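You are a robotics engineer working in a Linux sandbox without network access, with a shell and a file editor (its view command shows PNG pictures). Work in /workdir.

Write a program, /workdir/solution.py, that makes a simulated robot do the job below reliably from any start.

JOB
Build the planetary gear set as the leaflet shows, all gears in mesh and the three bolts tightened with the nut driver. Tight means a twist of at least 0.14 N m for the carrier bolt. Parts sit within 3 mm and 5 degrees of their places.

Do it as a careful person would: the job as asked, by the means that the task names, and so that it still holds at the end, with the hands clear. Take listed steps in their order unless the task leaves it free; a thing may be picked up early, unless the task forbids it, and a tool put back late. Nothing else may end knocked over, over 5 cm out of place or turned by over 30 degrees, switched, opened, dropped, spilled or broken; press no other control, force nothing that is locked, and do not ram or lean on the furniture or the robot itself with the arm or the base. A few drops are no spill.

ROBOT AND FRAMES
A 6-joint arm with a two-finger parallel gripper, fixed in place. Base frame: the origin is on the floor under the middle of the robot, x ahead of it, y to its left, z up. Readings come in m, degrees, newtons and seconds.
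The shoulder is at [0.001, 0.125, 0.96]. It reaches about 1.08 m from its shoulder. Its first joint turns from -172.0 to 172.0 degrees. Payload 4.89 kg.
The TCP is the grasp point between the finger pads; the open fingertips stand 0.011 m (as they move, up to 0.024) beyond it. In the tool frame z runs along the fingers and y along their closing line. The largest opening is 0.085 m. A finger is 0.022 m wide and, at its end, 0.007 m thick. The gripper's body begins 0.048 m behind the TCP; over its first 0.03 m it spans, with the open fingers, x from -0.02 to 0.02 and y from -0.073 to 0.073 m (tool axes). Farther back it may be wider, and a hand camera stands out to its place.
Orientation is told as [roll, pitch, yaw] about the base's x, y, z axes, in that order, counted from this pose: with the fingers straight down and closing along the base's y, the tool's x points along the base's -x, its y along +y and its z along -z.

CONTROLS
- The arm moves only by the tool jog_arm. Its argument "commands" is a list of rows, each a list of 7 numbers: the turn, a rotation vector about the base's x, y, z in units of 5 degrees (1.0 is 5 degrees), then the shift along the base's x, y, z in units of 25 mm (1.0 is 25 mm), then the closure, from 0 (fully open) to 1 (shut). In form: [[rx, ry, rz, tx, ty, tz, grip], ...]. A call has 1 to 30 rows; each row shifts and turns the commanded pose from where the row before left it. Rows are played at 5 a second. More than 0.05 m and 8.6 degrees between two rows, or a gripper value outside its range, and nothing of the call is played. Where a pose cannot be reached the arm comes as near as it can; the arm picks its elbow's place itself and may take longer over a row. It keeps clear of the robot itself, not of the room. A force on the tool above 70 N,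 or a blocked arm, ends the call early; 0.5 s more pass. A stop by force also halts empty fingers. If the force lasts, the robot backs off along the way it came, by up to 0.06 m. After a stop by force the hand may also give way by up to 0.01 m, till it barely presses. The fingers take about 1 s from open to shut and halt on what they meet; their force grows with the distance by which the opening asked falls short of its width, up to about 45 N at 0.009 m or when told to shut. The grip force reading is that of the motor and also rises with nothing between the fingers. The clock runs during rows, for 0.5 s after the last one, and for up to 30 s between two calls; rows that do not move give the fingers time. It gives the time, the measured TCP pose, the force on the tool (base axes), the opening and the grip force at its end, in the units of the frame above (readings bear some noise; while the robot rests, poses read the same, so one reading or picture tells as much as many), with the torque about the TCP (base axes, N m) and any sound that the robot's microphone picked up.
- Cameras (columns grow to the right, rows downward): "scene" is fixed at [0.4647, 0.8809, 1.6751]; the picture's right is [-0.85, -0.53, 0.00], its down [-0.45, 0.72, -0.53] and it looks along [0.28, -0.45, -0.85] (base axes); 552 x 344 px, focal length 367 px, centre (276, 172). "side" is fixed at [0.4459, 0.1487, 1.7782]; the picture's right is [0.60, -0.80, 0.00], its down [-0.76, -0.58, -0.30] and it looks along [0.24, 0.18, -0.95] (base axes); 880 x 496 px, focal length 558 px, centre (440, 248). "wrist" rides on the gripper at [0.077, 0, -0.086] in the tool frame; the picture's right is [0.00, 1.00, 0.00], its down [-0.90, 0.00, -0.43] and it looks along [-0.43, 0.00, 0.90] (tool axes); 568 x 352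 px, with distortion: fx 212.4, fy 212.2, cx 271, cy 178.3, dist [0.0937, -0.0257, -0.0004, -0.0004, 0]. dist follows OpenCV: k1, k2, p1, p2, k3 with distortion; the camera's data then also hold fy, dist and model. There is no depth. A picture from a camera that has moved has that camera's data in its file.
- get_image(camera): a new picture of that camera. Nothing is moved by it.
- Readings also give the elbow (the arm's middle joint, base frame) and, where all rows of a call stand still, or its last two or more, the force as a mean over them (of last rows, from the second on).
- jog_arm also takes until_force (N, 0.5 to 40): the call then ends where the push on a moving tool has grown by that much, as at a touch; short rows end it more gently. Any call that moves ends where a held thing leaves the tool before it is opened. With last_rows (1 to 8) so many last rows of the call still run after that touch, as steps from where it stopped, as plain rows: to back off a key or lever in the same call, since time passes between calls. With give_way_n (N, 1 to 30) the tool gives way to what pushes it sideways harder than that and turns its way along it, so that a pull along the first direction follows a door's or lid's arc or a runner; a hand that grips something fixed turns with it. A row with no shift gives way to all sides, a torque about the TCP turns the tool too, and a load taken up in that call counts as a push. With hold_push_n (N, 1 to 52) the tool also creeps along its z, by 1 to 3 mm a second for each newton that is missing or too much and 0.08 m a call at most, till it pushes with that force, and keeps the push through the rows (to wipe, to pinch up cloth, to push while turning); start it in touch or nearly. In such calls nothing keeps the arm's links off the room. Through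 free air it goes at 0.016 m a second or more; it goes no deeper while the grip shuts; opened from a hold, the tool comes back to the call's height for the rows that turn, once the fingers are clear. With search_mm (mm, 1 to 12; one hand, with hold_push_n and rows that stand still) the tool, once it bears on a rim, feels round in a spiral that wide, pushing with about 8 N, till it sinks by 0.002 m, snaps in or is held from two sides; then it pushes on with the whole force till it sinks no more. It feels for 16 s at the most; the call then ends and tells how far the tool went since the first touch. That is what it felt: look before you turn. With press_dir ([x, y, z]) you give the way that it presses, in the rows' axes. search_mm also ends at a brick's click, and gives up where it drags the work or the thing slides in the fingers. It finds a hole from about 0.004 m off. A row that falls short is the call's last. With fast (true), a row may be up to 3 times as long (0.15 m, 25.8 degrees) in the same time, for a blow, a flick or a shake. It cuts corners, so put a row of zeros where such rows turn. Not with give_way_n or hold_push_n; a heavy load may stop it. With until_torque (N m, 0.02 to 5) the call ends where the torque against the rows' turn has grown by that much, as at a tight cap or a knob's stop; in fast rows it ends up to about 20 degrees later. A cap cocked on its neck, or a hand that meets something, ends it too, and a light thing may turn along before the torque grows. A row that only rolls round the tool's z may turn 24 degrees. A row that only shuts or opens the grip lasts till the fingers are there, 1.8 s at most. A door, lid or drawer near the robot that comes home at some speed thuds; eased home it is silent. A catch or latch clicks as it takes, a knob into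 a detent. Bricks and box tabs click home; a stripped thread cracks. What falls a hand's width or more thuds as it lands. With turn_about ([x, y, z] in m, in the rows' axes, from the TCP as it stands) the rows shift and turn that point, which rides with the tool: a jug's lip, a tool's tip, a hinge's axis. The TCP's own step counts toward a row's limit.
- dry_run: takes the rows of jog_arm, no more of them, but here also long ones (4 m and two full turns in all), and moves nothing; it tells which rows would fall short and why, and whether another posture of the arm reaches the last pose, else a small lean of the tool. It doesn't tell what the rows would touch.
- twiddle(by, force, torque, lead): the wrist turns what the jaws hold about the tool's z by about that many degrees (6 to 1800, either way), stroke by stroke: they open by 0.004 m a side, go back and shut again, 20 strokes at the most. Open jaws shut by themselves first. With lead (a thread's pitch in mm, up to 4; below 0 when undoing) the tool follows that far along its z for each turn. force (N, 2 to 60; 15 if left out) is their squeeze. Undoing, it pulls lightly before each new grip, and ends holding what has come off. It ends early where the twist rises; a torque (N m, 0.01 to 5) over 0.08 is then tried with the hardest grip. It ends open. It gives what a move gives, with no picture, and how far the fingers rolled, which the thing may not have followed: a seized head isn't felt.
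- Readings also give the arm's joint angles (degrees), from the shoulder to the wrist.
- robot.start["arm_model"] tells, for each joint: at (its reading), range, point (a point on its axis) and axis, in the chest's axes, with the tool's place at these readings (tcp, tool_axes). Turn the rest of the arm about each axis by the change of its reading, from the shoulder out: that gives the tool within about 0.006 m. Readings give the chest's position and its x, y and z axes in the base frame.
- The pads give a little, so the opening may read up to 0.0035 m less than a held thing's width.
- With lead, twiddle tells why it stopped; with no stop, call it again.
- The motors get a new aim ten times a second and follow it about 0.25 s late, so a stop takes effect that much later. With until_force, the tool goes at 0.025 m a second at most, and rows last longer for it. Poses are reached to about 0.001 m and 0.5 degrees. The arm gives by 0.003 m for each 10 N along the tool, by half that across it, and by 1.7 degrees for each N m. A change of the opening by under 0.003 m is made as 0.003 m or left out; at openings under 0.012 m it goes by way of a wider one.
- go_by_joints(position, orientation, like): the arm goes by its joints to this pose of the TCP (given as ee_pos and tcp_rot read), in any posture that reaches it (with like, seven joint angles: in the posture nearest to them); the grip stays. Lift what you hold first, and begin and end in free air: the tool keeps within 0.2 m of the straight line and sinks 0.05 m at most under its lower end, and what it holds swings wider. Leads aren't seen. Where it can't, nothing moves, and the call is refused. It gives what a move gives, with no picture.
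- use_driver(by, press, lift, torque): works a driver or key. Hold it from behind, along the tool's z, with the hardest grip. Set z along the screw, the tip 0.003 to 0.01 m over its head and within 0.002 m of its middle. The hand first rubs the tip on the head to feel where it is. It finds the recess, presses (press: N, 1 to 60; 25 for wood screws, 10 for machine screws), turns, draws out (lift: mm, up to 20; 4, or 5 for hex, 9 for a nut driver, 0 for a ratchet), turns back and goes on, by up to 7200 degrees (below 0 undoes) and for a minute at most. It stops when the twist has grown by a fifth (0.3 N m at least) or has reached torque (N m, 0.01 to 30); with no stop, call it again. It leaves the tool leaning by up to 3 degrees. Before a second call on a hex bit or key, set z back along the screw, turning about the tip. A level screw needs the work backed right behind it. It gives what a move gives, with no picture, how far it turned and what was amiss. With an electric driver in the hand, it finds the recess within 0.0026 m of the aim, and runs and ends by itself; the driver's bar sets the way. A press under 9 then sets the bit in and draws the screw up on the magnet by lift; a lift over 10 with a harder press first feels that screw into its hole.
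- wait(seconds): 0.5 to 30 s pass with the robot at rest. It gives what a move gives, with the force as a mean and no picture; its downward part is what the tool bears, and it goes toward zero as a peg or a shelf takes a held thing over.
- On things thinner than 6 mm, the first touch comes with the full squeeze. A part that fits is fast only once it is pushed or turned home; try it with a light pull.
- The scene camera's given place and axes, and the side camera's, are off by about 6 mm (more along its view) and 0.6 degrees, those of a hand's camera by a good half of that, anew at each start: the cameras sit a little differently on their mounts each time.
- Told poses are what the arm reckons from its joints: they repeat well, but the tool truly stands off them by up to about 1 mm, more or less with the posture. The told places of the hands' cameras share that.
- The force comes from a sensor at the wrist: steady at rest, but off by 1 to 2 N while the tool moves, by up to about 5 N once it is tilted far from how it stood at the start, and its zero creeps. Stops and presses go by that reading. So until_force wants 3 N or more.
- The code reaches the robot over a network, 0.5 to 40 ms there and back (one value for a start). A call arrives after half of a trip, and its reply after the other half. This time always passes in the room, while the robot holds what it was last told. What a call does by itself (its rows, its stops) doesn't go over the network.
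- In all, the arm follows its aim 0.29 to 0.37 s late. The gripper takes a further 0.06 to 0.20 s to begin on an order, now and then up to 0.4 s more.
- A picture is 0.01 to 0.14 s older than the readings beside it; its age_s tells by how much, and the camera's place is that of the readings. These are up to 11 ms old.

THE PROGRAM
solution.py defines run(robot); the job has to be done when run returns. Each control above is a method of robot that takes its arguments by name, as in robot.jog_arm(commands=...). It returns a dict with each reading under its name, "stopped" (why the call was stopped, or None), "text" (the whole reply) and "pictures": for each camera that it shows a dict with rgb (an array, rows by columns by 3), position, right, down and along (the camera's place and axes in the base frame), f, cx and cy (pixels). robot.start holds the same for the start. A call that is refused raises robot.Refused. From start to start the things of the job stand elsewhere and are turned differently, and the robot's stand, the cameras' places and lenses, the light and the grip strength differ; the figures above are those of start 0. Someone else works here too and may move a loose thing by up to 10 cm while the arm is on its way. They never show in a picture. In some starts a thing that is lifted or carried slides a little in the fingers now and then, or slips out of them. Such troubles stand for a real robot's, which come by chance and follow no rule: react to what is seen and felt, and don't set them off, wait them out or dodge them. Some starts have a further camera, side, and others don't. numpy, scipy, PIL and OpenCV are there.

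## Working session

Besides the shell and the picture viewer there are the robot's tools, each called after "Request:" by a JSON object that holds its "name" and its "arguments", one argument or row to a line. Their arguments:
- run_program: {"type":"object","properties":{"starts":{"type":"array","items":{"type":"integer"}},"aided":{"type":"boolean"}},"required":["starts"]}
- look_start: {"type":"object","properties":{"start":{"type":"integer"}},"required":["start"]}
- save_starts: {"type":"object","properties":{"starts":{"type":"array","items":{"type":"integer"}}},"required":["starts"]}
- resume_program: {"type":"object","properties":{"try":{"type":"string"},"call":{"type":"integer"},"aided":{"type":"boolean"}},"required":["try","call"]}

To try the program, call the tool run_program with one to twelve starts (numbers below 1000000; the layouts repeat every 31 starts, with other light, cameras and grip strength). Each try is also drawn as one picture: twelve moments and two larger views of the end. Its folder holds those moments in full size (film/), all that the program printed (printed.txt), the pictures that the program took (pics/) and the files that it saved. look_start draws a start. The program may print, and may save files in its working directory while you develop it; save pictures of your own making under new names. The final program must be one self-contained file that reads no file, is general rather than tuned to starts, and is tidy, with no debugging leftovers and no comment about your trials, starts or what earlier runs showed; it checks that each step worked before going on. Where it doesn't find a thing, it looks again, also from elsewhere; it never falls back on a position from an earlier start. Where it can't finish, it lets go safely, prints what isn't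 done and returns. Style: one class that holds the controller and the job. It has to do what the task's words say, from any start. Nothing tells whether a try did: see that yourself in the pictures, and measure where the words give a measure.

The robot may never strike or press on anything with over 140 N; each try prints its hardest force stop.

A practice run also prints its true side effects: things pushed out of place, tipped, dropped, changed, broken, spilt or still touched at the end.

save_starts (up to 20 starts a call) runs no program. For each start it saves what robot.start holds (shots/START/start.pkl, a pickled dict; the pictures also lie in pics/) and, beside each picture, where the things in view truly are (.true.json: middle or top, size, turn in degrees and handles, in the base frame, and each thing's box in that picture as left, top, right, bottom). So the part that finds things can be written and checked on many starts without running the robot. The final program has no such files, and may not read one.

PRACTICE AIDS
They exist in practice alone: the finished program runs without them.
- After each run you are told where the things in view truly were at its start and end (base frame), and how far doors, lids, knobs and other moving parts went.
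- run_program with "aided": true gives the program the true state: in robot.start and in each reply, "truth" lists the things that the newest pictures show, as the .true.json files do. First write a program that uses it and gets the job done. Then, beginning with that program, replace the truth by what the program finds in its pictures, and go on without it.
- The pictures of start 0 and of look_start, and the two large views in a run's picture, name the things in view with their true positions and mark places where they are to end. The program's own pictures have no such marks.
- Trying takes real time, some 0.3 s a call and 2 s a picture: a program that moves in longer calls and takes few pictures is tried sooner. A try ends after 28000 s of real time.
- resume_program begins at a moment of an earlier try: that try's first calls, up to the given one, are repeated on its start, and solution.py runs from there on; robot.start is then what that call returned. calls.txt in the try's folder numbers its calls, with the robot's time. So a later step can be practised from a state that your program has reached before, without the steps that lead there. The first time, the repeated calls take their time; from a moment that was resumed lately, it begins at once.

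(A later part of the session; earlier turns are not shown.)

View /tmp/o.png

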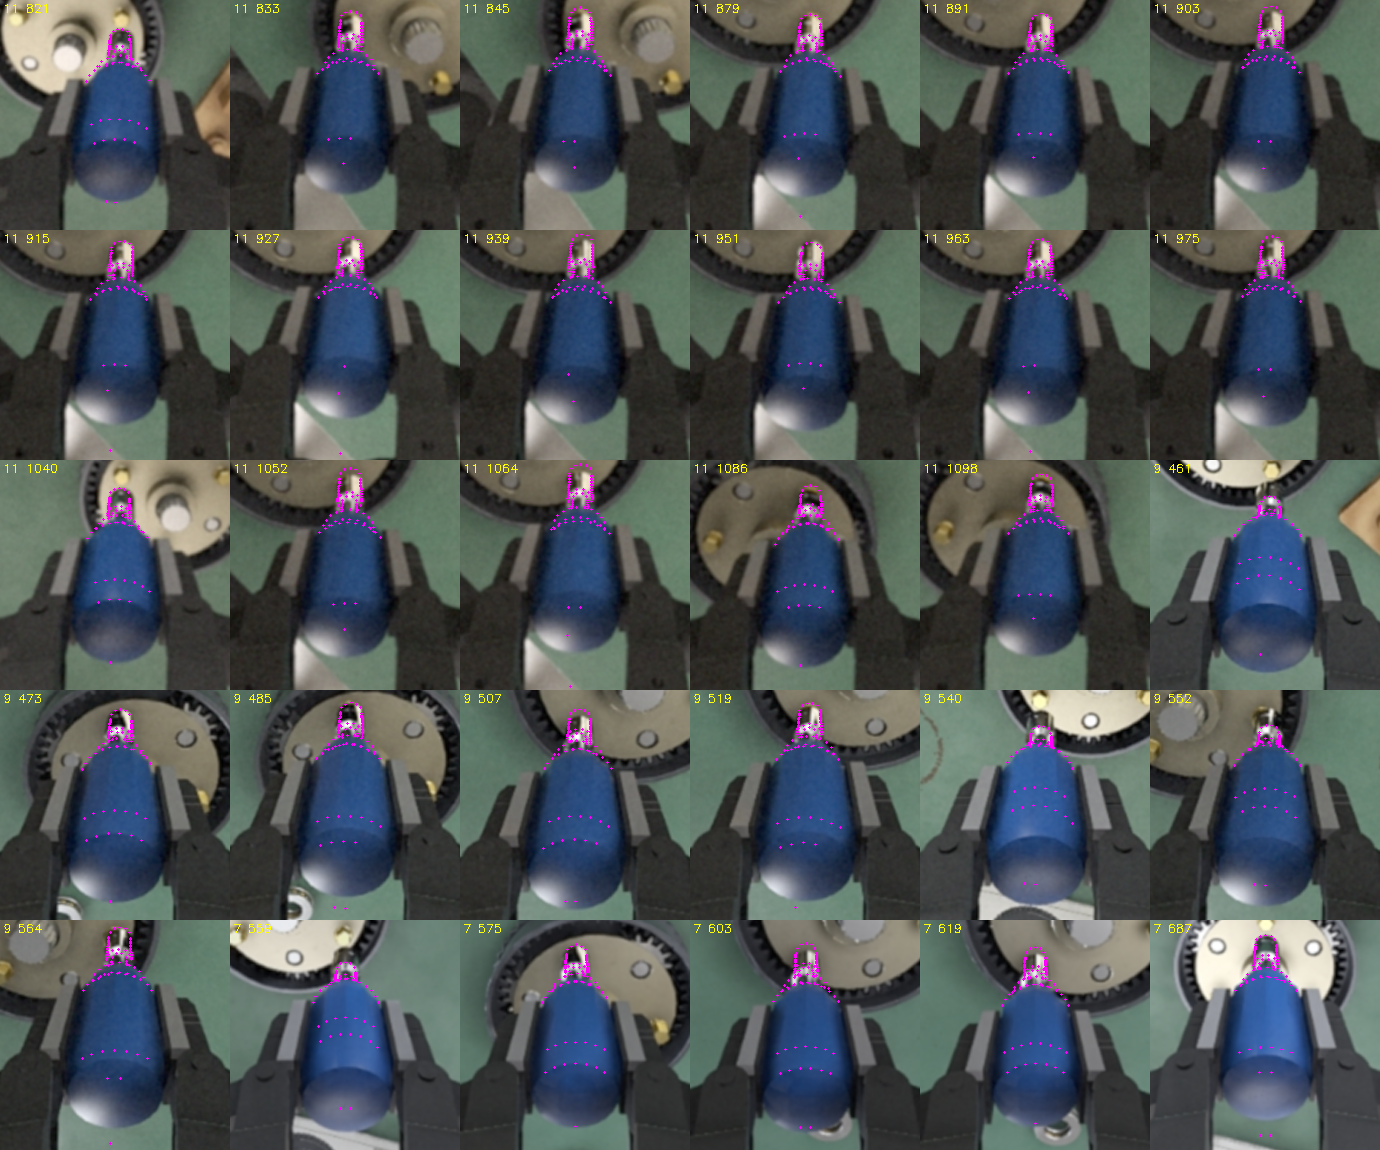

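```bash
cd /workdir; wc -l src/*.py dev/*; cat src/a_geometry.py src/b_parts.py
```

```text
    95 src/a_geometry.py
   126 src/b_parts.py
   219 src/c_vision.py
   212 src/d_survey.py
   156 src/e_robot.py
    71 src/f_grasps.py
   651 src/g_builder.py
    33 dev/base0.py
    48 dev/base1.py
     8 dev/ed.py
    38 dev/geofit.py
     3 dev/lg.sh
    69 dev/meas.py
    27 dev/off.py
     3 dev/pre.py
    43 dev/replay.py
     3 dev/res.sh
     3 dev/seg.sh
    22 dev/tsurvey.py
    22 dev/va.py
   138 dev/wrap.py
  1990 total
"""Builds the planetary gear set of the leaflet with a six-joint arm and its wrist camera.

Lengths are in millimetres and angles in degrees.  A hand pose is the array
[x, y, z, yaw, pitch, roll] of the TCP; a positive pitch lifts the camera over the fingers.
A part's pose is its origin, in the middle of its underside, and its axes.
"""
import contextlib
import functools
import itertools
from types import SimpleNamespace as Record

import cv2
import numpy as np
from scipy import ndimage, optimize
from scipy.spatial.transform import Rotation

ORIGIN = np.zeros(3)
UP = np.array([0.0, 0.0, 1.0])
YAW = np.array([0.0, 0.0, 0.0, 1.0, 0.0, 0.0])
FINGERS_DOWN = np.diag([-1.0, 1.0, -1.0])
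NOMINAL_BENCH_HEIGHT = 740.0


# ---------------------------------------------------------------- geometry

def changed(record, **fields):
    return Record(**{**vars(record), **fields})


def wrap(angle, period=360.0):
    return (angle + period / 2) % period - period / 2


def heading(angle):
    """Level unit vectors at these angles about the vertical."""
    angle = np.radians(angle)
    return np.stack([np.cos(angle), np.sin(angle), np.zeros_like(angle)], axis=-1)


def bearing(vector):
    return np.degrees(np.arctan2(vector[..., 1], vector[..., 0]))


def unit(vector):
    return vector / np.maximum(np.linalg.norm(vector, axis=-1, keepdims=True), 1e-9)


def level_gap(first, second):
    return np.linalg.norm(np.asarray(first)[..., :2] - np.asarray(second)[..., :2], axis=-1)


def turned(yaw=0.0, pitch=0.0, roll=0.0):
    return Rotation.from_euler("xyz", [roll, pitch, yaw], degrees=True).as_matrix()


def frame(origin, axes=None):
    return Record(origin=np.array(origin, float), axes=np.eye(3) if axes is None else axes)


def hand_frame(hand):
    return frame(hand[:3], turned(*hand[3:]) @ FINGERS_DOWN)


def to_world(pose, points):
    return np.asarray(points, float) @ pose.axes.T + pose.origin


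def compose(outer, inner):
    return frame(to_world(outer, inner.origin), outer.axes @ inner.axes)


def relative(outer, pose):
    return frame((pose.origin - outer.origin) @ outer.axes, outer.axes.T @ pose.axes)


def nudged(pose, change, pivot=None):
    """A pose shifted by the first three numbers and turned by the last three, about a pivot or its origin."""
    turn, pivot = Rotation.from_rotvec(change[3:], degrees=True).as_matrix(), pose.origin if pivot is None else pivot
    return frame(pivot + turn @ (pose.origin - pivot) + change[:3], turn @ pose.axes)


def spin_of(pose):
    return float(bearing(pose.axes[:, 0]))


def lean_of(pose):
    return float(np.degrees(np.arccos(np.clip(pose.axes[2, 2], -1, 1))))


def corners(xs, ys, zs):
    return np.array(list(itertools.product(xs, ys, zs)), float)


def circle(radius, z=0.0, count=24):
    return radius * heading(np.arange(count) * 360.0 / count) + z * UP

# ---------------------------------------------------------------- the parts

def solid(radius, bottom, top, weight=1.0, at=ORIGIN, inner=0.0):
    """A cylinder, or with an inner radius a tube; weight is the trust put in its outline."""
    normals = circle(1.0, count=int(np.clip(4 * radius, 16, 80)))
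    return Record(middle=at, rim=at + radius * normals, normals=normals, radius=radius, inner=inner,
                  bottom=bottom, top=top, weight=weight, dark=False)


def face(radius, z, weight=1.0, at=ORIGIN):
    """A circular edge on an upper face."""
    return solid(radius, None, z, weight, at)


def bore(radius, z, weight=1.0, at=ORIGIN):
    """The mouth of a hole, which is darker than its surroundings."""
    return changed(face(radius, z, weight, at), dark=True)


def slab(length, width, top, weight=1.0, at=ORIGIN):
    """A box, of which only the upper edges are looked for."""
    normals = np.repeat(heading(np.arange(4) * 90.0), 16, axis=0)
    along = np.tile(np.linspace(-1, 1, 16), 4)[:, None] * np.cross(UP, normals)
    return Record(middle=at, rim=at + (normals + along) * [length / 2, width / 2, 0], normals=normals,
                  radius=None, inner=0.0, bottom=0.0, top=top, weight=weight, dark=False)


def placed(shape, pose, weight=1.0):
    """The pieces of an upright shape, moved to a pose within another part."""
    lift, level = pose.origin[2], frame(pose.origin * [1, 1, 0], pose.axes)
    return [changed(piece, middle=to_world(level, piece.middle), rim=to_world(level, piece.rim),
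                    normals=piece.normals @ pose.axes.T, top=piece.top + lift, weight=piece.weight * weight,
                    bottom=None if piece.bottom is None else piece.bottom + lift) for piece in shape]


def bodies(shape, pose):
    """The solid pieces of a shape as convex sets of points; a wide tube comes in sectors."""
    sets = []
    for piece in (piece for piece in shape if piece.bottom is not None):
        rims = [piece.rim]
        if piece.inner > 30:
            walls = np.stack([piece.rim, piece.middle + piece.inner * piece.normals], axis=1)
            rims = [np.roll(walls, -first, axis=0)[:5:2].reshape(-1, 3) for first in range(0, len(walls), 4)]
        sets += [to_world(pose, np.vstack([rim + piece.bottom * UP, rim + piece.top * UP])) for rim in rims]
    return sets


def kind_of(name, count, radius, height, shape, **more):
    """A kind of thing.

    period: the turn after which it looks the same, if it is not round.
    colour, band: the colour map in which the survey finds it, between these radii.
    middle: the height of the middle of its bulk.
    grip: the width that the fingers take, the height of the contact and that of the fingertips.
    leans, side_grip: how its axis leans when it lies on its side, and from which height the fingers take it then.
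    drop: how far over its seat it is let go, where the fingers have no room to follow.
    """
    traits = dict(period=None, colour="steel", band=(0, radius), middle=height / 2, grip=None, teeth=None,
                  leans=(), side_grip=None, drop=0.0)
    return Record(name=name, count=count, radius=radius, height=height, shape=shape, **{**traits, **more})


PINS = 41.25 * heading(np.array([0.0, 120.0, 240.0]))
POSTS = 42.0 * heading(np.array([60.0, 180.0, 300.0]))
CARRIER_FLOOR, GEAR_SEAT, POST_TOP, PIN_TOP = 10.0, 12.0, 31.0, 35.0
BLOCK_TOP, PEG_TOP, RACK_TOP = 9.0, 18.0, 29.0
PEGS = corners((-72, -24, 24, 72), (27,), (0,))
RACK_HOLES = corners((18, 48, 78), (-29,), (0,))
SHANK_LENGTH, THREAD_LENGTH, THREAD_PITCH, TIGHT_TIP = 16.0, 6.0, 1.0, 20.0
SOCKET_SEAT, SOCKET_DEPTH = 32.0, 8.0
RING_WALL = 62.2

CARRIER = kind_of("carrier", 1, 71, PIN_TOP, [
    solid(71, 0, CARRIER_FLOOR, 0), face(70.6, CARRIER_FLOOR, 0.5), solid(5, 0, 24, 0), face(4.75, 24.6),
    *(piece for at in PINS for piece in (solid(5.8, 0, PIN_TOP - 1, 0, at), face(5.85, PIN_TOP - 1, 1, at))),
    *(piece for at in POSTS for piece in (solid(7, 0, POST_TOP, 0, at), face(7, POST_TOP, 0.5, at),
                                          bore(3.1, POST_TOP, 1, at)))], period=120)
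WASHER = kind_of("bronze washer", 4, 15, 2, [solid(15, 0, 2, inner=6.8), face(6.8, 2, 0.3)],
                 colour="bronze", grip=(30, 1, -2.5), drop=5.0)
NEEDLE = kind_of("needle bearing", 3, 9, 18, [solid(9, 0, 18, inner=6.2), bore(6.2, 18)],
                 colour="brass", grip=(18, 11, 4), leans=(90,), side_grip=10.5)
PLANET = kind_of("planet gear", 3, 21, 18, [solid(21, 0, 18, 0, inner=9.4), bore(9.4, 18), face(15.6, 18, 0.3)],
                 grip=(41.5, 11, 4), teeth=Record(count=15, radii=(17.8,), z=18))
SUN = kind_of("sun gear", 1, 24.5, 56, [solid(24.5, 0, 18, 0), solid(10, 18, 56), solid(11, 38, 52, 0)],
              middle=16, grip=(22.4, 46, 36), teeth=Record(count=18, radii=(21.5,), z=18), leans=(90, 110), side_grip=36)
RING = kind_of("ring gear", 1, 68, 33, [solid(68, 0, 33, inner=65), solid(65, 0, 18, 0, inner=57.5), face(65, 33)],
               colour="dark", band=(58, 69), grip=(11.5, 9, 0.6), teeth=Record(count=48, radii=(59.5, 61), z=18), drop=11.0)
PLATE = kind_of("carrier plate", 1, 53, 20, [
    solid(53, 0, 5), solid(17, 5, 20, 0.5, inner=11.3), bore(11.3, 20),
    *(face(6.2, 5, 1, at) for at in PINS), *(bore(3.3, 5, 1, at) for at in POSTS)], period=120, grip=(34, 13, 7))
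THRUST = kind_of("thrust bearing", 1, 21, 10, [solid(21, 0, 10, inner=11.2), face(11.2, 10)], grip=(42, 6, 2))
BOLT = kind_of("bolt", 3, 6.5, 25, [solid(2.5, 0, SHANK_LENGTH), solid(6.5, SHANK_LENGTH, 17), solid(5.4, 17, 25)],
               colour="brass", band=(0, 9), grip=(10, 22, 18.5), leans=(85,), side_grip=19.5)
BOLT_HEAD = BOLT.shape[1:]
DRIVER = kind_of("nut driver", 1, 15, 109, [
    solid(7, 5, 30, 0), solid(3, 30, 52, 0), solid(15, 63, 102), solid(13, 102, 111, 0), face(13, 111)],
    colour="blue", middle=85, grip=(30, 88, 68), leans=(84,), side_grip=72)
STAND = kind_of("driver's stand", 1, 34, 27, [slab(55, 55, 27), bore(8.5, 27, 2)], period=90)
BLOCK = kind_of("wooden block", 1, 56, RACK_TOP, [
    slab(210, 110, BLOCK_TOP), slab(94, 30, RACK_TOP, 0.3, RACK_HOLES[1]),
    *(solid(10, 0, PEG_TOP, 0, at) for at in PEGS), *(bore(3.6, RACK_TOP, 2, at) for at in RACK_HOLES)],
    period=360, colour="wood")


def assembly_shape(fitted, weight=0.5):
    """The carrier with the parts that are fitted to it."""
    return CARRIER.shape + [piece for part in fitted for piece in placed(part.kind.shape, part.seat, weight)]


def middle_of(thing):
    return to_world(thing.pose, thing.kind.middle * UP)


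def resting_poses(kind, spot):
    """The ways in which a thing can rest on a spot of a level surface."""
    spins = np.arange(0, kind.period, 6) if kind.period else (0,)
    poses = [frame(spot, turned(spin)) for spin in spins]
    if kind is BOLT:
        poses = [frame(spot + kind.height * UP, turned(pitch=180))]
    for lean in kind.leans:
        tipped = frame(-kind.middle * turned(0, lean)[:, 2], turned(0, lean))
        lift = -np.vstack(bodies(kind.shape, tipped))[:, 2].min()
        poses += [compose(frame(spot + lift * UP, turned(direction)), tipped)
                  for direction in np.arange(0, 180 if kind is NEEDLE else 360, 15)]
    return poses
```

```bash
cd /workdir; cat src/g_builder.py | head -420
```

```text
# ---------------------------------------------------------------- the controller and the job

ROOM = chart_of((-1200, -1200), (1260, 1200), 10)
FINAL_TWIST = 0.24
DRIVER_PUSH, GIVE_PER_NEWTON = 12.0, 0.45


class GearSetBuilder:
    """Drives the robot through the leaflet's steps.  A step that goes wrong raises RuntimeError and is tried anew."""

    def __init__(self, robot):
        self.robot = robot
        self.read(robot.start)
        self.aim = self.hand.copy()
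        self.closure = 0.0
        self.mount = np.zeros(6)
        self.bench = NOMINAL_BENCH_HEIGHT
        self.chart = ROOM
        self.bench_seen = np.zeros(ROOM.size, bool)
        self.surroundings = np.full(self.chart.size, self.bench, np.float32)
        self.inland = None
        self.things = []
        self.fitted = []
        self.held = None
        self.empty_spots = []
        self.seat_in_doubt = False
        self.surveys = 0

    # ------------------------------------------------------------ moving

    def read(self, reply):
        self.reply = reply
        self.hand = unwound(np.concatenate([1000 * np.asarray(reply["ee_pos"]), reply["tcp_rot"][::-1]]))
        self.opening = 1000 * reply["opening"]

    def play(self, path, **options):
        """Plays a row for each hand pose of a path; tells whether the hand got to its end."""
        rows = []
        for hand in path:
            turn = Rotation.from_matrix(turned(*hand[3:]) @ turned(*self.aim[3:]).T).as_rotvec(degrees=True)
            rows.append([*map(float, turn / 5), *map(float, (hand[:3] - self.aim[:3]) / 25), self.closure])
            self.aim = hand.copy()
        for first in range(0, len(rows), 30):
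            self.read(self.robot.jog_arm(commands=rows[first:first + 30], **options))
            if self.held and self.opening < self.held.width - 3.6:
                self.aim, lost, self.held = self.hand.copy(), self.held, None
                raise RuntimeError(f"the {lost.kind.name} slipped out of the fingers")
            if self.reply["stopped"] or "out of reach" in self.reply["text"]:
                self.aim = self.hand.copy()
                return False
        return True

    def line(self, start, goal, step=30.0):
        count = int(max(np.linalg.norm(goal[:3] - start[:3]) / step, np.linalg.norm(goal[3:] - start[3:]) / 7.5)) + 1
        return list(np.linspace(start, goal, count + 1)[1:])

    def follow(self, path):
        """Follows a path through free air, and takes out the drift between the aim and the hand."""
        if not self.play([*path, path[-1]]):
            raise RuntimeError("the arm was stopped on its way")
        drift = np.concatenate([self.hand[:3] - self.aim[:3], wrap(self.hand[3:] - self.aim[3:])])
        self.aim += 0.6 * drift * (np.abs(drift) > 0.4)

    def move(self, goal, step=30.0):
        self.follow(self.line(self.aim, goal, step))

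    def rise(self, height):
        self.move(shifted(self.aim, height * UP), 15)

    def lower(self, height, force=5.0):
        """Lowers the hand to a height or to a touch, and tells how far above that height it ends."""
        goal = np.array([*self.aim[:2], height, *self.aim[3:]])
        if not self.play(self.line(self.aim, goal, 3), until_force=force):
            self.aim = np.array([*goal[:2], self.hand[2], *goal[3:]])
        return self.hand[2] - height

    def load(self):
        """The points of what the hand holds, in the tool frame."""
        return bodies(self.held.kind.shape, self.held.grip) if self.held else []

    def relief(self, without=None):
        return relief_of(self.chart, self.surroundings, [thing for thing in self.things if thing is not without])

    def travel(self, goal):
        """Takes the hand over everything on the bench to a pose in free air."""
        relief, load, start = self.relief(), self.load(), self.aim
        opening = min(self.opening, FULL_OPENING)
        lowest = np.vstack([*gripper(round(opening)).fingers, *load])

        def height_needed(hand):
            over_parts = self.bench + SUN.height - to_world(hand_frame(hand), lowest)[:, 2].min()
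            away = min(level_gap(hand, start), level_gap(hand, goal)) > 70
            return hand[2] + 8 + max(lift_needed(relief, hand, opening, 3, load), over_parts if away else -np.inf)

        path = path_between(start, unwound(goal), height_needed)
        if path is None:
            raise RuntimeError("there is no way for the arm to a pose")
        end = np.array([*goal[:3], *path[-1][3:]])
        self.follow(self.line(start, path[0], 20) + list(path) + self.line(path[-1], end, 20))

    def open_to(self, opening):
        self.closure = float(np.clip(1 - opening / FULL_OPENING, 0, 1))
        self.play([self.aim])

    def let_go(self, play=6.0):
        width, self.held = self.held.width, None
        self.open_to(width + play)

    # ------------------------------------------------------------ looking

    def look(self):
        """A view of the wrist camera, in which the gripper hides what lies behind it."""
        picture = self.robot.get_image(camera="wrist")["pictures"]["wrist"]
        tool, parts = hand_frame(self.hand), gripper(round(self.opening))
        view = hidden(make_view(picture, self.mount), [to_world(tool, points) for points in parts.fingers + parts.linkage])
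        return changed(view, tool=tool)

    def past_load(self, view):
        """A view in which the held part hides what lies behind it."""
        return hidden(view, [to_world(view.tool, points) for points in self.load()])

    def look_from(self, hand):
        """A view from a pose, or from as much higher as keeps the hand clear."""
        lift = lift_needed(self.relief(), hand, self.opening, 2, self.load())
        self.travel(shifted(hand, max(lift + 5, 0) * UP))
        return self.look()

    def beside(self, hand):
        """A second pose from which to see what lies under a hand pose."""
        relief = self.relief()
        ahead, left = heading(hand[3]), heading(hand[3] + 90)
        poses = [shifted(hand, shift + 10 * UP) for shift in (60 * ahead, 50 * left, -50 * left, -45 * ahead)]
        poses = [pose for pose in poses if reachable(pose) and reachable(shifted(pose, 40 * UP))] or [shifted(hand, 25 * UP)]
        return min(poses, key=lambda pose: max(lift_needed(relief, pose, self.opening, 2, self.load()), 15))

    def viewpoints(self):
        """Hand poses, high over the bench as far as it has been seen, that show all of it."""
        bench = ROOM.points[self.bench_seen]
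        if len(bench) == 0:
            raise RuntimeError("the bench is not in sight")
        from_walls = depth_within(ROOM, area_of(ROOM, np.vstack([bench, SHOULDER])))
        from_bench = depth_within(ROOM, ~area_of(ROOM, bench))
        poses = []
        for radius, step, pitch in ((500, 20, 10), (650, -16, 10), (790, 13, 0)):
            for yaw in np.arange(-150, 150, abs(step))[::np.sign(step)] + (self.surveys * 0.4 * step) % abs(step):
                point = SHOULDER * [1, 1, 0] + radius * heading(yaw) + (self.bench + 230) * UP
                if look_up(ROOM, from_walls, point) > 70 and look_up(ROOM, from_bench, point) < 40:
                    poses.append(np.array([*point, yaw, pitch, 0.0]))
        return poses

    def survey(self):
        """Looks over the whole bench and notes where everything is."""
        if not self.held:
            self.open_to(FULL_OPENING)
        scene, views, visited = make_view(self.robot.start["pictures"]["scene"], np.zeros(6)), [], []
        for _ in range(4):
            self.bench_seen |= bare_bench([scene] + views, ROOM, self.bench)
            for pose in self.viewpoints():
                if not any(np.allclose(pose, other) for other in visited):
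                    self.travel(pose)
                    views.append(self.past_load(self.look()))
                    visited.append(pose)
        self.surveys += 1
        self.take_stock(views)
        return views

    def take_stock(self, views):
        """Finds the things in the views, and takes all else that isn't bench for an obstacle."""
        bench = ROOM.points[self.bench_seen]
        chart = chart_of(bench.min(axis=0) - 80, bench.max(axis=0) + 80, 2.0)
        bare = bare_bench(views, chart, self.bench)
        self.things = find_things(views, chart, self.bench, bare, self.things, self.fitted, [self.held] if self.held else [])
        top = area_of(chart, chart.points[bare])
        floor = area_of(chart, np.vstack([chart.points[bare], SHOULDER])) & ~top
        for thing in self.things:
            bare |= depth_within(chart, ~footprint(chart, thing)) < (70 if thing.kind is DRIVER else 14)
        depth = depth_within(chart, ~bare & ~floor)
        bulky = depth_within(chart, depth < 14) < 16
        self.surroundings = (self.bench + bulky * np.interp(depth, [0, 20, 150], [8, 88, 270])).astype(np.float32)
        self.chart, self.inland = chart, depth_within(chart, top)

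    def the(self, kind):
        for thing in self.things:
            if thing.kind is kind:
                return thing
        raise RuntimeError(f"the {kind.name} is not in sight")

    def calibrate(self, far_views):
        """Finds the camera's true mount and the bench's height by looking at the carrier from all sides."""
        carrier = self.the(CARRIER)
        outward = bearing(carrier.pose.origin - SHOULDER)
        views = [self.look_from(np.array([*(carrier.pose.origin + height * UP + pitch * heading(outward + turn)),
                                          outward + turn, pitch, 0.0]))
                 for turn, pitch, height in ((0, 0, 130), (-120, 20, 90), (-60, 0, 70), (0, -15, 90), (60, 0, 70), (120, 20, 90))]
        views += best_views(far_views, carrier.pose.origin, 2)

        def sightings(spin):
            guesses = [nudged(carrier.pose, np.array([0, 0, lift, 0, 0, spin + turn]))
                       for lift in (-8, -4, 0, 4, 8) for turn in (-4, 0, 4)]
            return [recognise([view], CARRIER, CARRIER.shape, guesses, 16) for view in views]

        found = max(sightings(0), sightings(60), key=lambda found: sum(thing.score for thing in found))
        views, poses = [view for view, thing in zip(views, found) if thing.score > 0.45], [
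            refine([view], CARRIER.shape, thing.pose, (5, 5, 5, 2, 2, 2)) for view, thing in zip(views, found) if thing.score > 0.45]
        if len(views) < 6:
            raise RuntimeError("the carrier is not where it was seen")
        marks = np.vstack([PINS + PIN_TOP * UP, POSTS + POST_TOP * UP, circle(CARRIER.radius, CARRIER_FLOOR, 4)])
        mount, pose = fit_mount(views, poses, marks)
        if score_of([mounted(view, mount) for view in views], CARRIER.shape, pose) < 0.5:
            raise RuntimeError("the views of the carrier don't agree")
        self.mount, self.bench = mount, pose.origin[2]
        self.take_stock([mounted(view, mount) for view in far_views])

    @staticmethod
    def near(thing):
        """Guesses of a thing's pose, turned a little either way."""
        turns = (0, 3, -3) if thing.kind.period else (0,)
        return [nudged(thing.pose, np.array([0, 0, 0, 0, 0, turn])) for turn in turns]

    def floor_under(self, thing):
        others = [other for other in self.things if other is not thing]
        return floor_at(middle_of(thing), self.bench, others) if thing.kind.radius < 30 else self.bench

    def measure(self, thing, views):
        """Finds a thing anew in close views; a small one may turn out to be of the other small kind."""
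        spot = middle_of(thing)
        spot[2] = self.floor_under(thing)
        small = thing.kind.colour == "brass"
        if small and thing.shape is not BOLT_HEAD:
            rivals = [recognise(views, kind, kind.shape, resting_poses(kind, spot) + [thing.pose] * (kind is thing.kind), 16)
                      for kind in (NEEDLE, BOLT)]
        else:
            rivals = [recognise(views, thing.kind, thing.shape, self.near(thing), 8)]
        found = max(rivals, key=lambda rival: rival.score)
        if found.score < (0.3 if small or thing.kind is RING or lean_of(thing.pose) > 45 else 0.4):
            self.empty_spots.append(spot)
            raise RuntimeError(f"the {thing.kind.name} is not where it was seen")
        found = settled(views, found, spot[2])
        if found.kind.teeth and lean_of(found.pose) < 45:
            found.pose = compose(found.pose, frame(ORIGIN, turned(tooth_phase(views, found.pose, found.kind.teeth)[0])))
        vars(thing).update(vars(found), checked=True)

    # ------------------------------------------------------------ taking and setting down

    def plan_grasp(self, thing):
        floor = min(self.floor_under(thing), self.bench + CARRIER_FLOOR)
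        return best_grasp(thing, floor + 0.01, self.relief(without=thing))

    def approach(self, thing):
        """Brings the open hand over a thing and measures it from there; gives the way to take it, if there is one."""
        grasp = self.plan_grasp(thing)
        for _ in range(3 if grasp else 0):
            self.open_to(max(grasp.opening, 50))
            hover = shifted(grasp.hand, 45 * UP)
            poses = [self.beside(hover)]
            if grasp.purpose == RAISE:
                sides = [shifted(hover, side * heading(hover[3] + 90)) for side in (85, -85)]
                poses = [pose for pose in sides if reachable(shifted(pose, 40 * UP))] or poses
            self.measure(thing, [self.look_from(pose) for pose in (*poses, hover)])
            grasp = self.plan_grasp(thing)
            if not grasp or np.abs(grasp.hand[3:] - hover[3:]).max() < 32 and level_gap(grasp.hand, hover) < 40:
                break
        return grasp

    def pick(self, thing, grasp):
        self.open_to(grasp.opening)
        self.move(np.array([*grasp.hand[:2], self.aim[2], *grasp.hand[3:]]))
        if self.lower(grasp.hand[2]) > 2:
            self.rise(40)
            raise RuntimeError(f"the fingers met something beside the {thing.kind.name}")
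        self.open_to(0)
        if abs(self.opening + 1 - grasp.width) > (5 if grasp.purpose == MOVE else 3.5):
            self.open_to(grasp.opening)
            self.rise(40)
            raise RuntimeError(f"the fingers missed the {thing.kind.name}")
        self.things = [other for other in self.things if other is not thing]
        tool = hand_frame(self.hand)
        grip = relative(tool, grasp.pose)
        grip.origin[1] -= relative(tool, frame(grasp.point)).origin[1]
        pitch = grasp.hand[4]
        if grasp.purpose != MOVE:
            pitch = hand_holding(grip, frame(self.aim[:3]))[4]
        elif lean_of(thing.pose) > 135:
            pitch -= 60 * np.sign(pitch - 1)
        self.held = Record(kind=thing.kind, grip=grip, width=self.opening, purpose=grasp.purpose, release_pitch=pitch)
        self.rise(15)

    def free_spots(self, room):
        """Places of the bench that have some room round them and lie well within reach, the nearest first."""
        relief = self.relief()
        space = np.minimum(depth_within(self.chart, relief.layers[0] < self.bench + 1), self.inland - 30)[::10, ::10]
        points = self.chart.points[::10, ::10] + self.bench * UP
        reach = level_gap(points, SHOULDER)
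        usable = (space > room) & (reach > 480) & (reach < 830)
        costs = level_gap(points, self.aim) - 5 * np.minimum(space, room + 45)
        return points[usable][np.argsort(costs[usable])]

    def landing(self, hand):
        """A hand pose, moved up or down until the held part or a finger rests on the bench."""
        points = to_world(hand_frame(hand), np.vstack([*gripper(round(self.held.width)).fingers, *self.load()]))
        return shifted(hand, (self.bench - points[:, 2].min()) * UP)

    def set_down(self):
        """Sets the held part on a free place from which it can be taken well."""
        kind, grip, pitch, relief = self.held.kind, self.held.grip, self.held.release_pitch, self.relief()
        for spot in self.free_spots(kind.radius + 15)[:120:3]:
            outward = bearing(spot - SHOULDER)
            for yaw in sorted(outward + np.arange(0, 360, 30), key=lambda yaw: abs(wrap(yaw - self.aim[3]))):
                hand = np.array([0, 0, 0, yaw, pitch, 0.0])
                hand = self.landing(unwound(shifted(hand, spot - to_world(compose(hand_frame(hand), grip), kind.middle * UP))))
                thing = Record(kind=kind, shape=kind.shape, pose=compose(hand_frame(hand), grip), score=1, checked=True)
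                if margin_at(relief, shifted(hand, UP), self.held.width + 12) < 8:
                    continue
                if 75 < lean_of(thing.pose) < 105:
                    ways = [way for way in side_grasps(thing, self.bench + 0.01) if way.purpose == RAISE]
                    if margin_at(relief, ways[0].hand, 30) < 14:
                        continue
                self.travel(shifted(hand, 12 * UP))
                self.lower(hand[2] - 2, 4)
                self.let_go(12)
                self.things.append(thing)
                self.rise(35)
                return thing
        raise RuntimeError(f"there is no free place for the {kind.name}")

    def stand_in_rack(self):
        """Stands the held bolt in a free hole of the block's rack."""
        block, depth = self.the(BLOCK), 8
        taken = [middle_of(thing) for thing in self.things if thing is not block]
        hole = max(RACK_HOLES, key=lambda hole: min(level_gap(taken, to_world(block.pose, hole)).min(), 40))
        goal = self.way_to_seat(block, frame(hole + (RACK_TOP - depth) * UP), np.arange(0, 360, 10))
        self.views_over(shifted(hand_holding(self.held.grip, compose(block.pose, goal)), 30 * UP), block)
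        self.insert(compose(block.pose, goal), depth)
        self.let_go(8)
        pose = compose(block.pose, frame(hole + (RACK_TOP - SHANK_LENGTH) * UP, goal.axes))
        self.things.append(Record(kind=BOLT, shape=BOLT_HEAD, pose=pose, score=1, checked=True))
        self.rise(35)
        return self.things[-1]

    def stand_driver(self):
        """Puts the held driver into its stand, turned as it was if it came from there."""
        stand = self.the(STAND)
        goal = self.way_to_seat(stand, frame(ORIGIN), [-spin_of(stand.pose)] if self.held.purpose == FIT else np.arange(0, 360, 10))
        self.views_over(shifted(hand_holding(self.held.grip, compose(stand.pose, goal)), 55 * UP), stand)
        pose = compose(stand.pose, goal)
        self.insert(pose, 22)
        self.let_go(12)
        self.things.append(Record(kind=DRIVER, shape=DRIVER.shape, pose=pose, score=1, checked=True))
        self.rise(60)
        self.measure(self.things[-1], [self.look()])
        return self.things[-1]

    def put_down(self):
        """Frees the hand of what it holds, and gives that thing."""
        if self.held.kind is DRIVER and self.held.purpose != MOVE:
            return self.stand_driver()
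        if self.held.kind is BOLT and self.held.purpose != MOVE:
            return self.stand_in_rack()
        return self.set_down()

    def take(self, kind):
        """Takes a loose part of a kind, first moving it or standing it up if it can't be used as it is."""
        waiting = self.candidates(kind)
        for _ in range(12):
            if not waiting:
                break
            thing = waiting.pop(0)
            grasp = self.approach(thing)
            if grasp and thing.kind is kind:
                self.pick(thing, grasp)
                if grasp.purpose == FIT:
                    return
                waiting.insert(0, self.put_down())
        raise RuntimeError(f"there is no {kind.name} in sight that the fingers can take")

    def candidates(self, kind):
        """The loose things that may be of a kind, the likeliest first."""
        def doubt(thing):
            misleading = any(level_gap(spot, middle_of(thing)) < 10 for spot in self.empty_spots)
            return misleading, thing.score < 0.35, thing.kind is not kind, level_gap(thing.pose.origin, SHOULDER)

        alike = [thing for thing in self.things
                 if thing.kind is kind or thing.kind.colour == kind.colour == "brass" and not thing.checked]
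        return sorted(alike, key=doubt)

    # ------------------------------------------------------------ fitting

    def way_to_seat(self, base, seat, spins):
        """A seat in a thing, turned by that one of the spins which leaves the hand the most room."""
        relief, opening, options = self.relief(without=base), self.held.width + 6, []
        for spin in spins:
            goal = compose(seat, frame(ORIGIN, turned(spin)))
            hand = hand_holding(self.held.grip, compose(base.pose, goal))
            margin = margin_at(relief, hand, opening)
            if margin:
                cost = crowding(base, hand, opening) + 1 / margin + 0.001 * abs(wrap(hand[3] - bearing(hand[:3] - SHOULDER)))
                options.append((cost, spin, goal))
        if not options:
            raise RuntimeError(f"the hand has no room to seat the {self.held.kind.name}")
        return min(options)[-1]

    def check_grip(self, views):
        """Measures the held part's pose in the fingers."""
        kind, grip = self.held.kind, self.held.grip
        local = suited([changed(view, eye=relative(view.tool, frame(view.eye)).origin, axes=view.axes @ view.tool.axes)
                        for view in views], kind)
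        pivot = (fingertip(self.held.width) - 5) * UP
        if kind is RING:
            guesses = [nudged(grip, np.array([0, 0, 0, sag, 0, turn]), pivot)
                       for sag in np.arange(-4, 4.1, 0.5) for turn in np.arange(-3, 3.1, 0.75)]
            grip = refine(local, kind.shape, search(local, kind.shape, guesses, 0), (0.3, 0.3, 0.2, 1, 0.5, 1), pivot)
        elif kind is not BOLT and self.held.purpose == FIT:
            slides = [frame(grip.origin + slide * UP, grip.axes) for slide in np.arange(-2, 15, 0.5)]
            slid = search(local, kind.shape, slides, 0 if kind is DRIVER else 1)
            if kind is DRIVER or slid.origin[2] - grip.origin[2] > 2.9:
                grip = slid
            if kind is not DRIVER:
                grip = refine(local, kind.shape, search(local, kind.shape, [grip], 3, 0.5), (2, 2, 0, 0, 0, 2 * (kind is PLATE)))
        self.held.grip = grip
```

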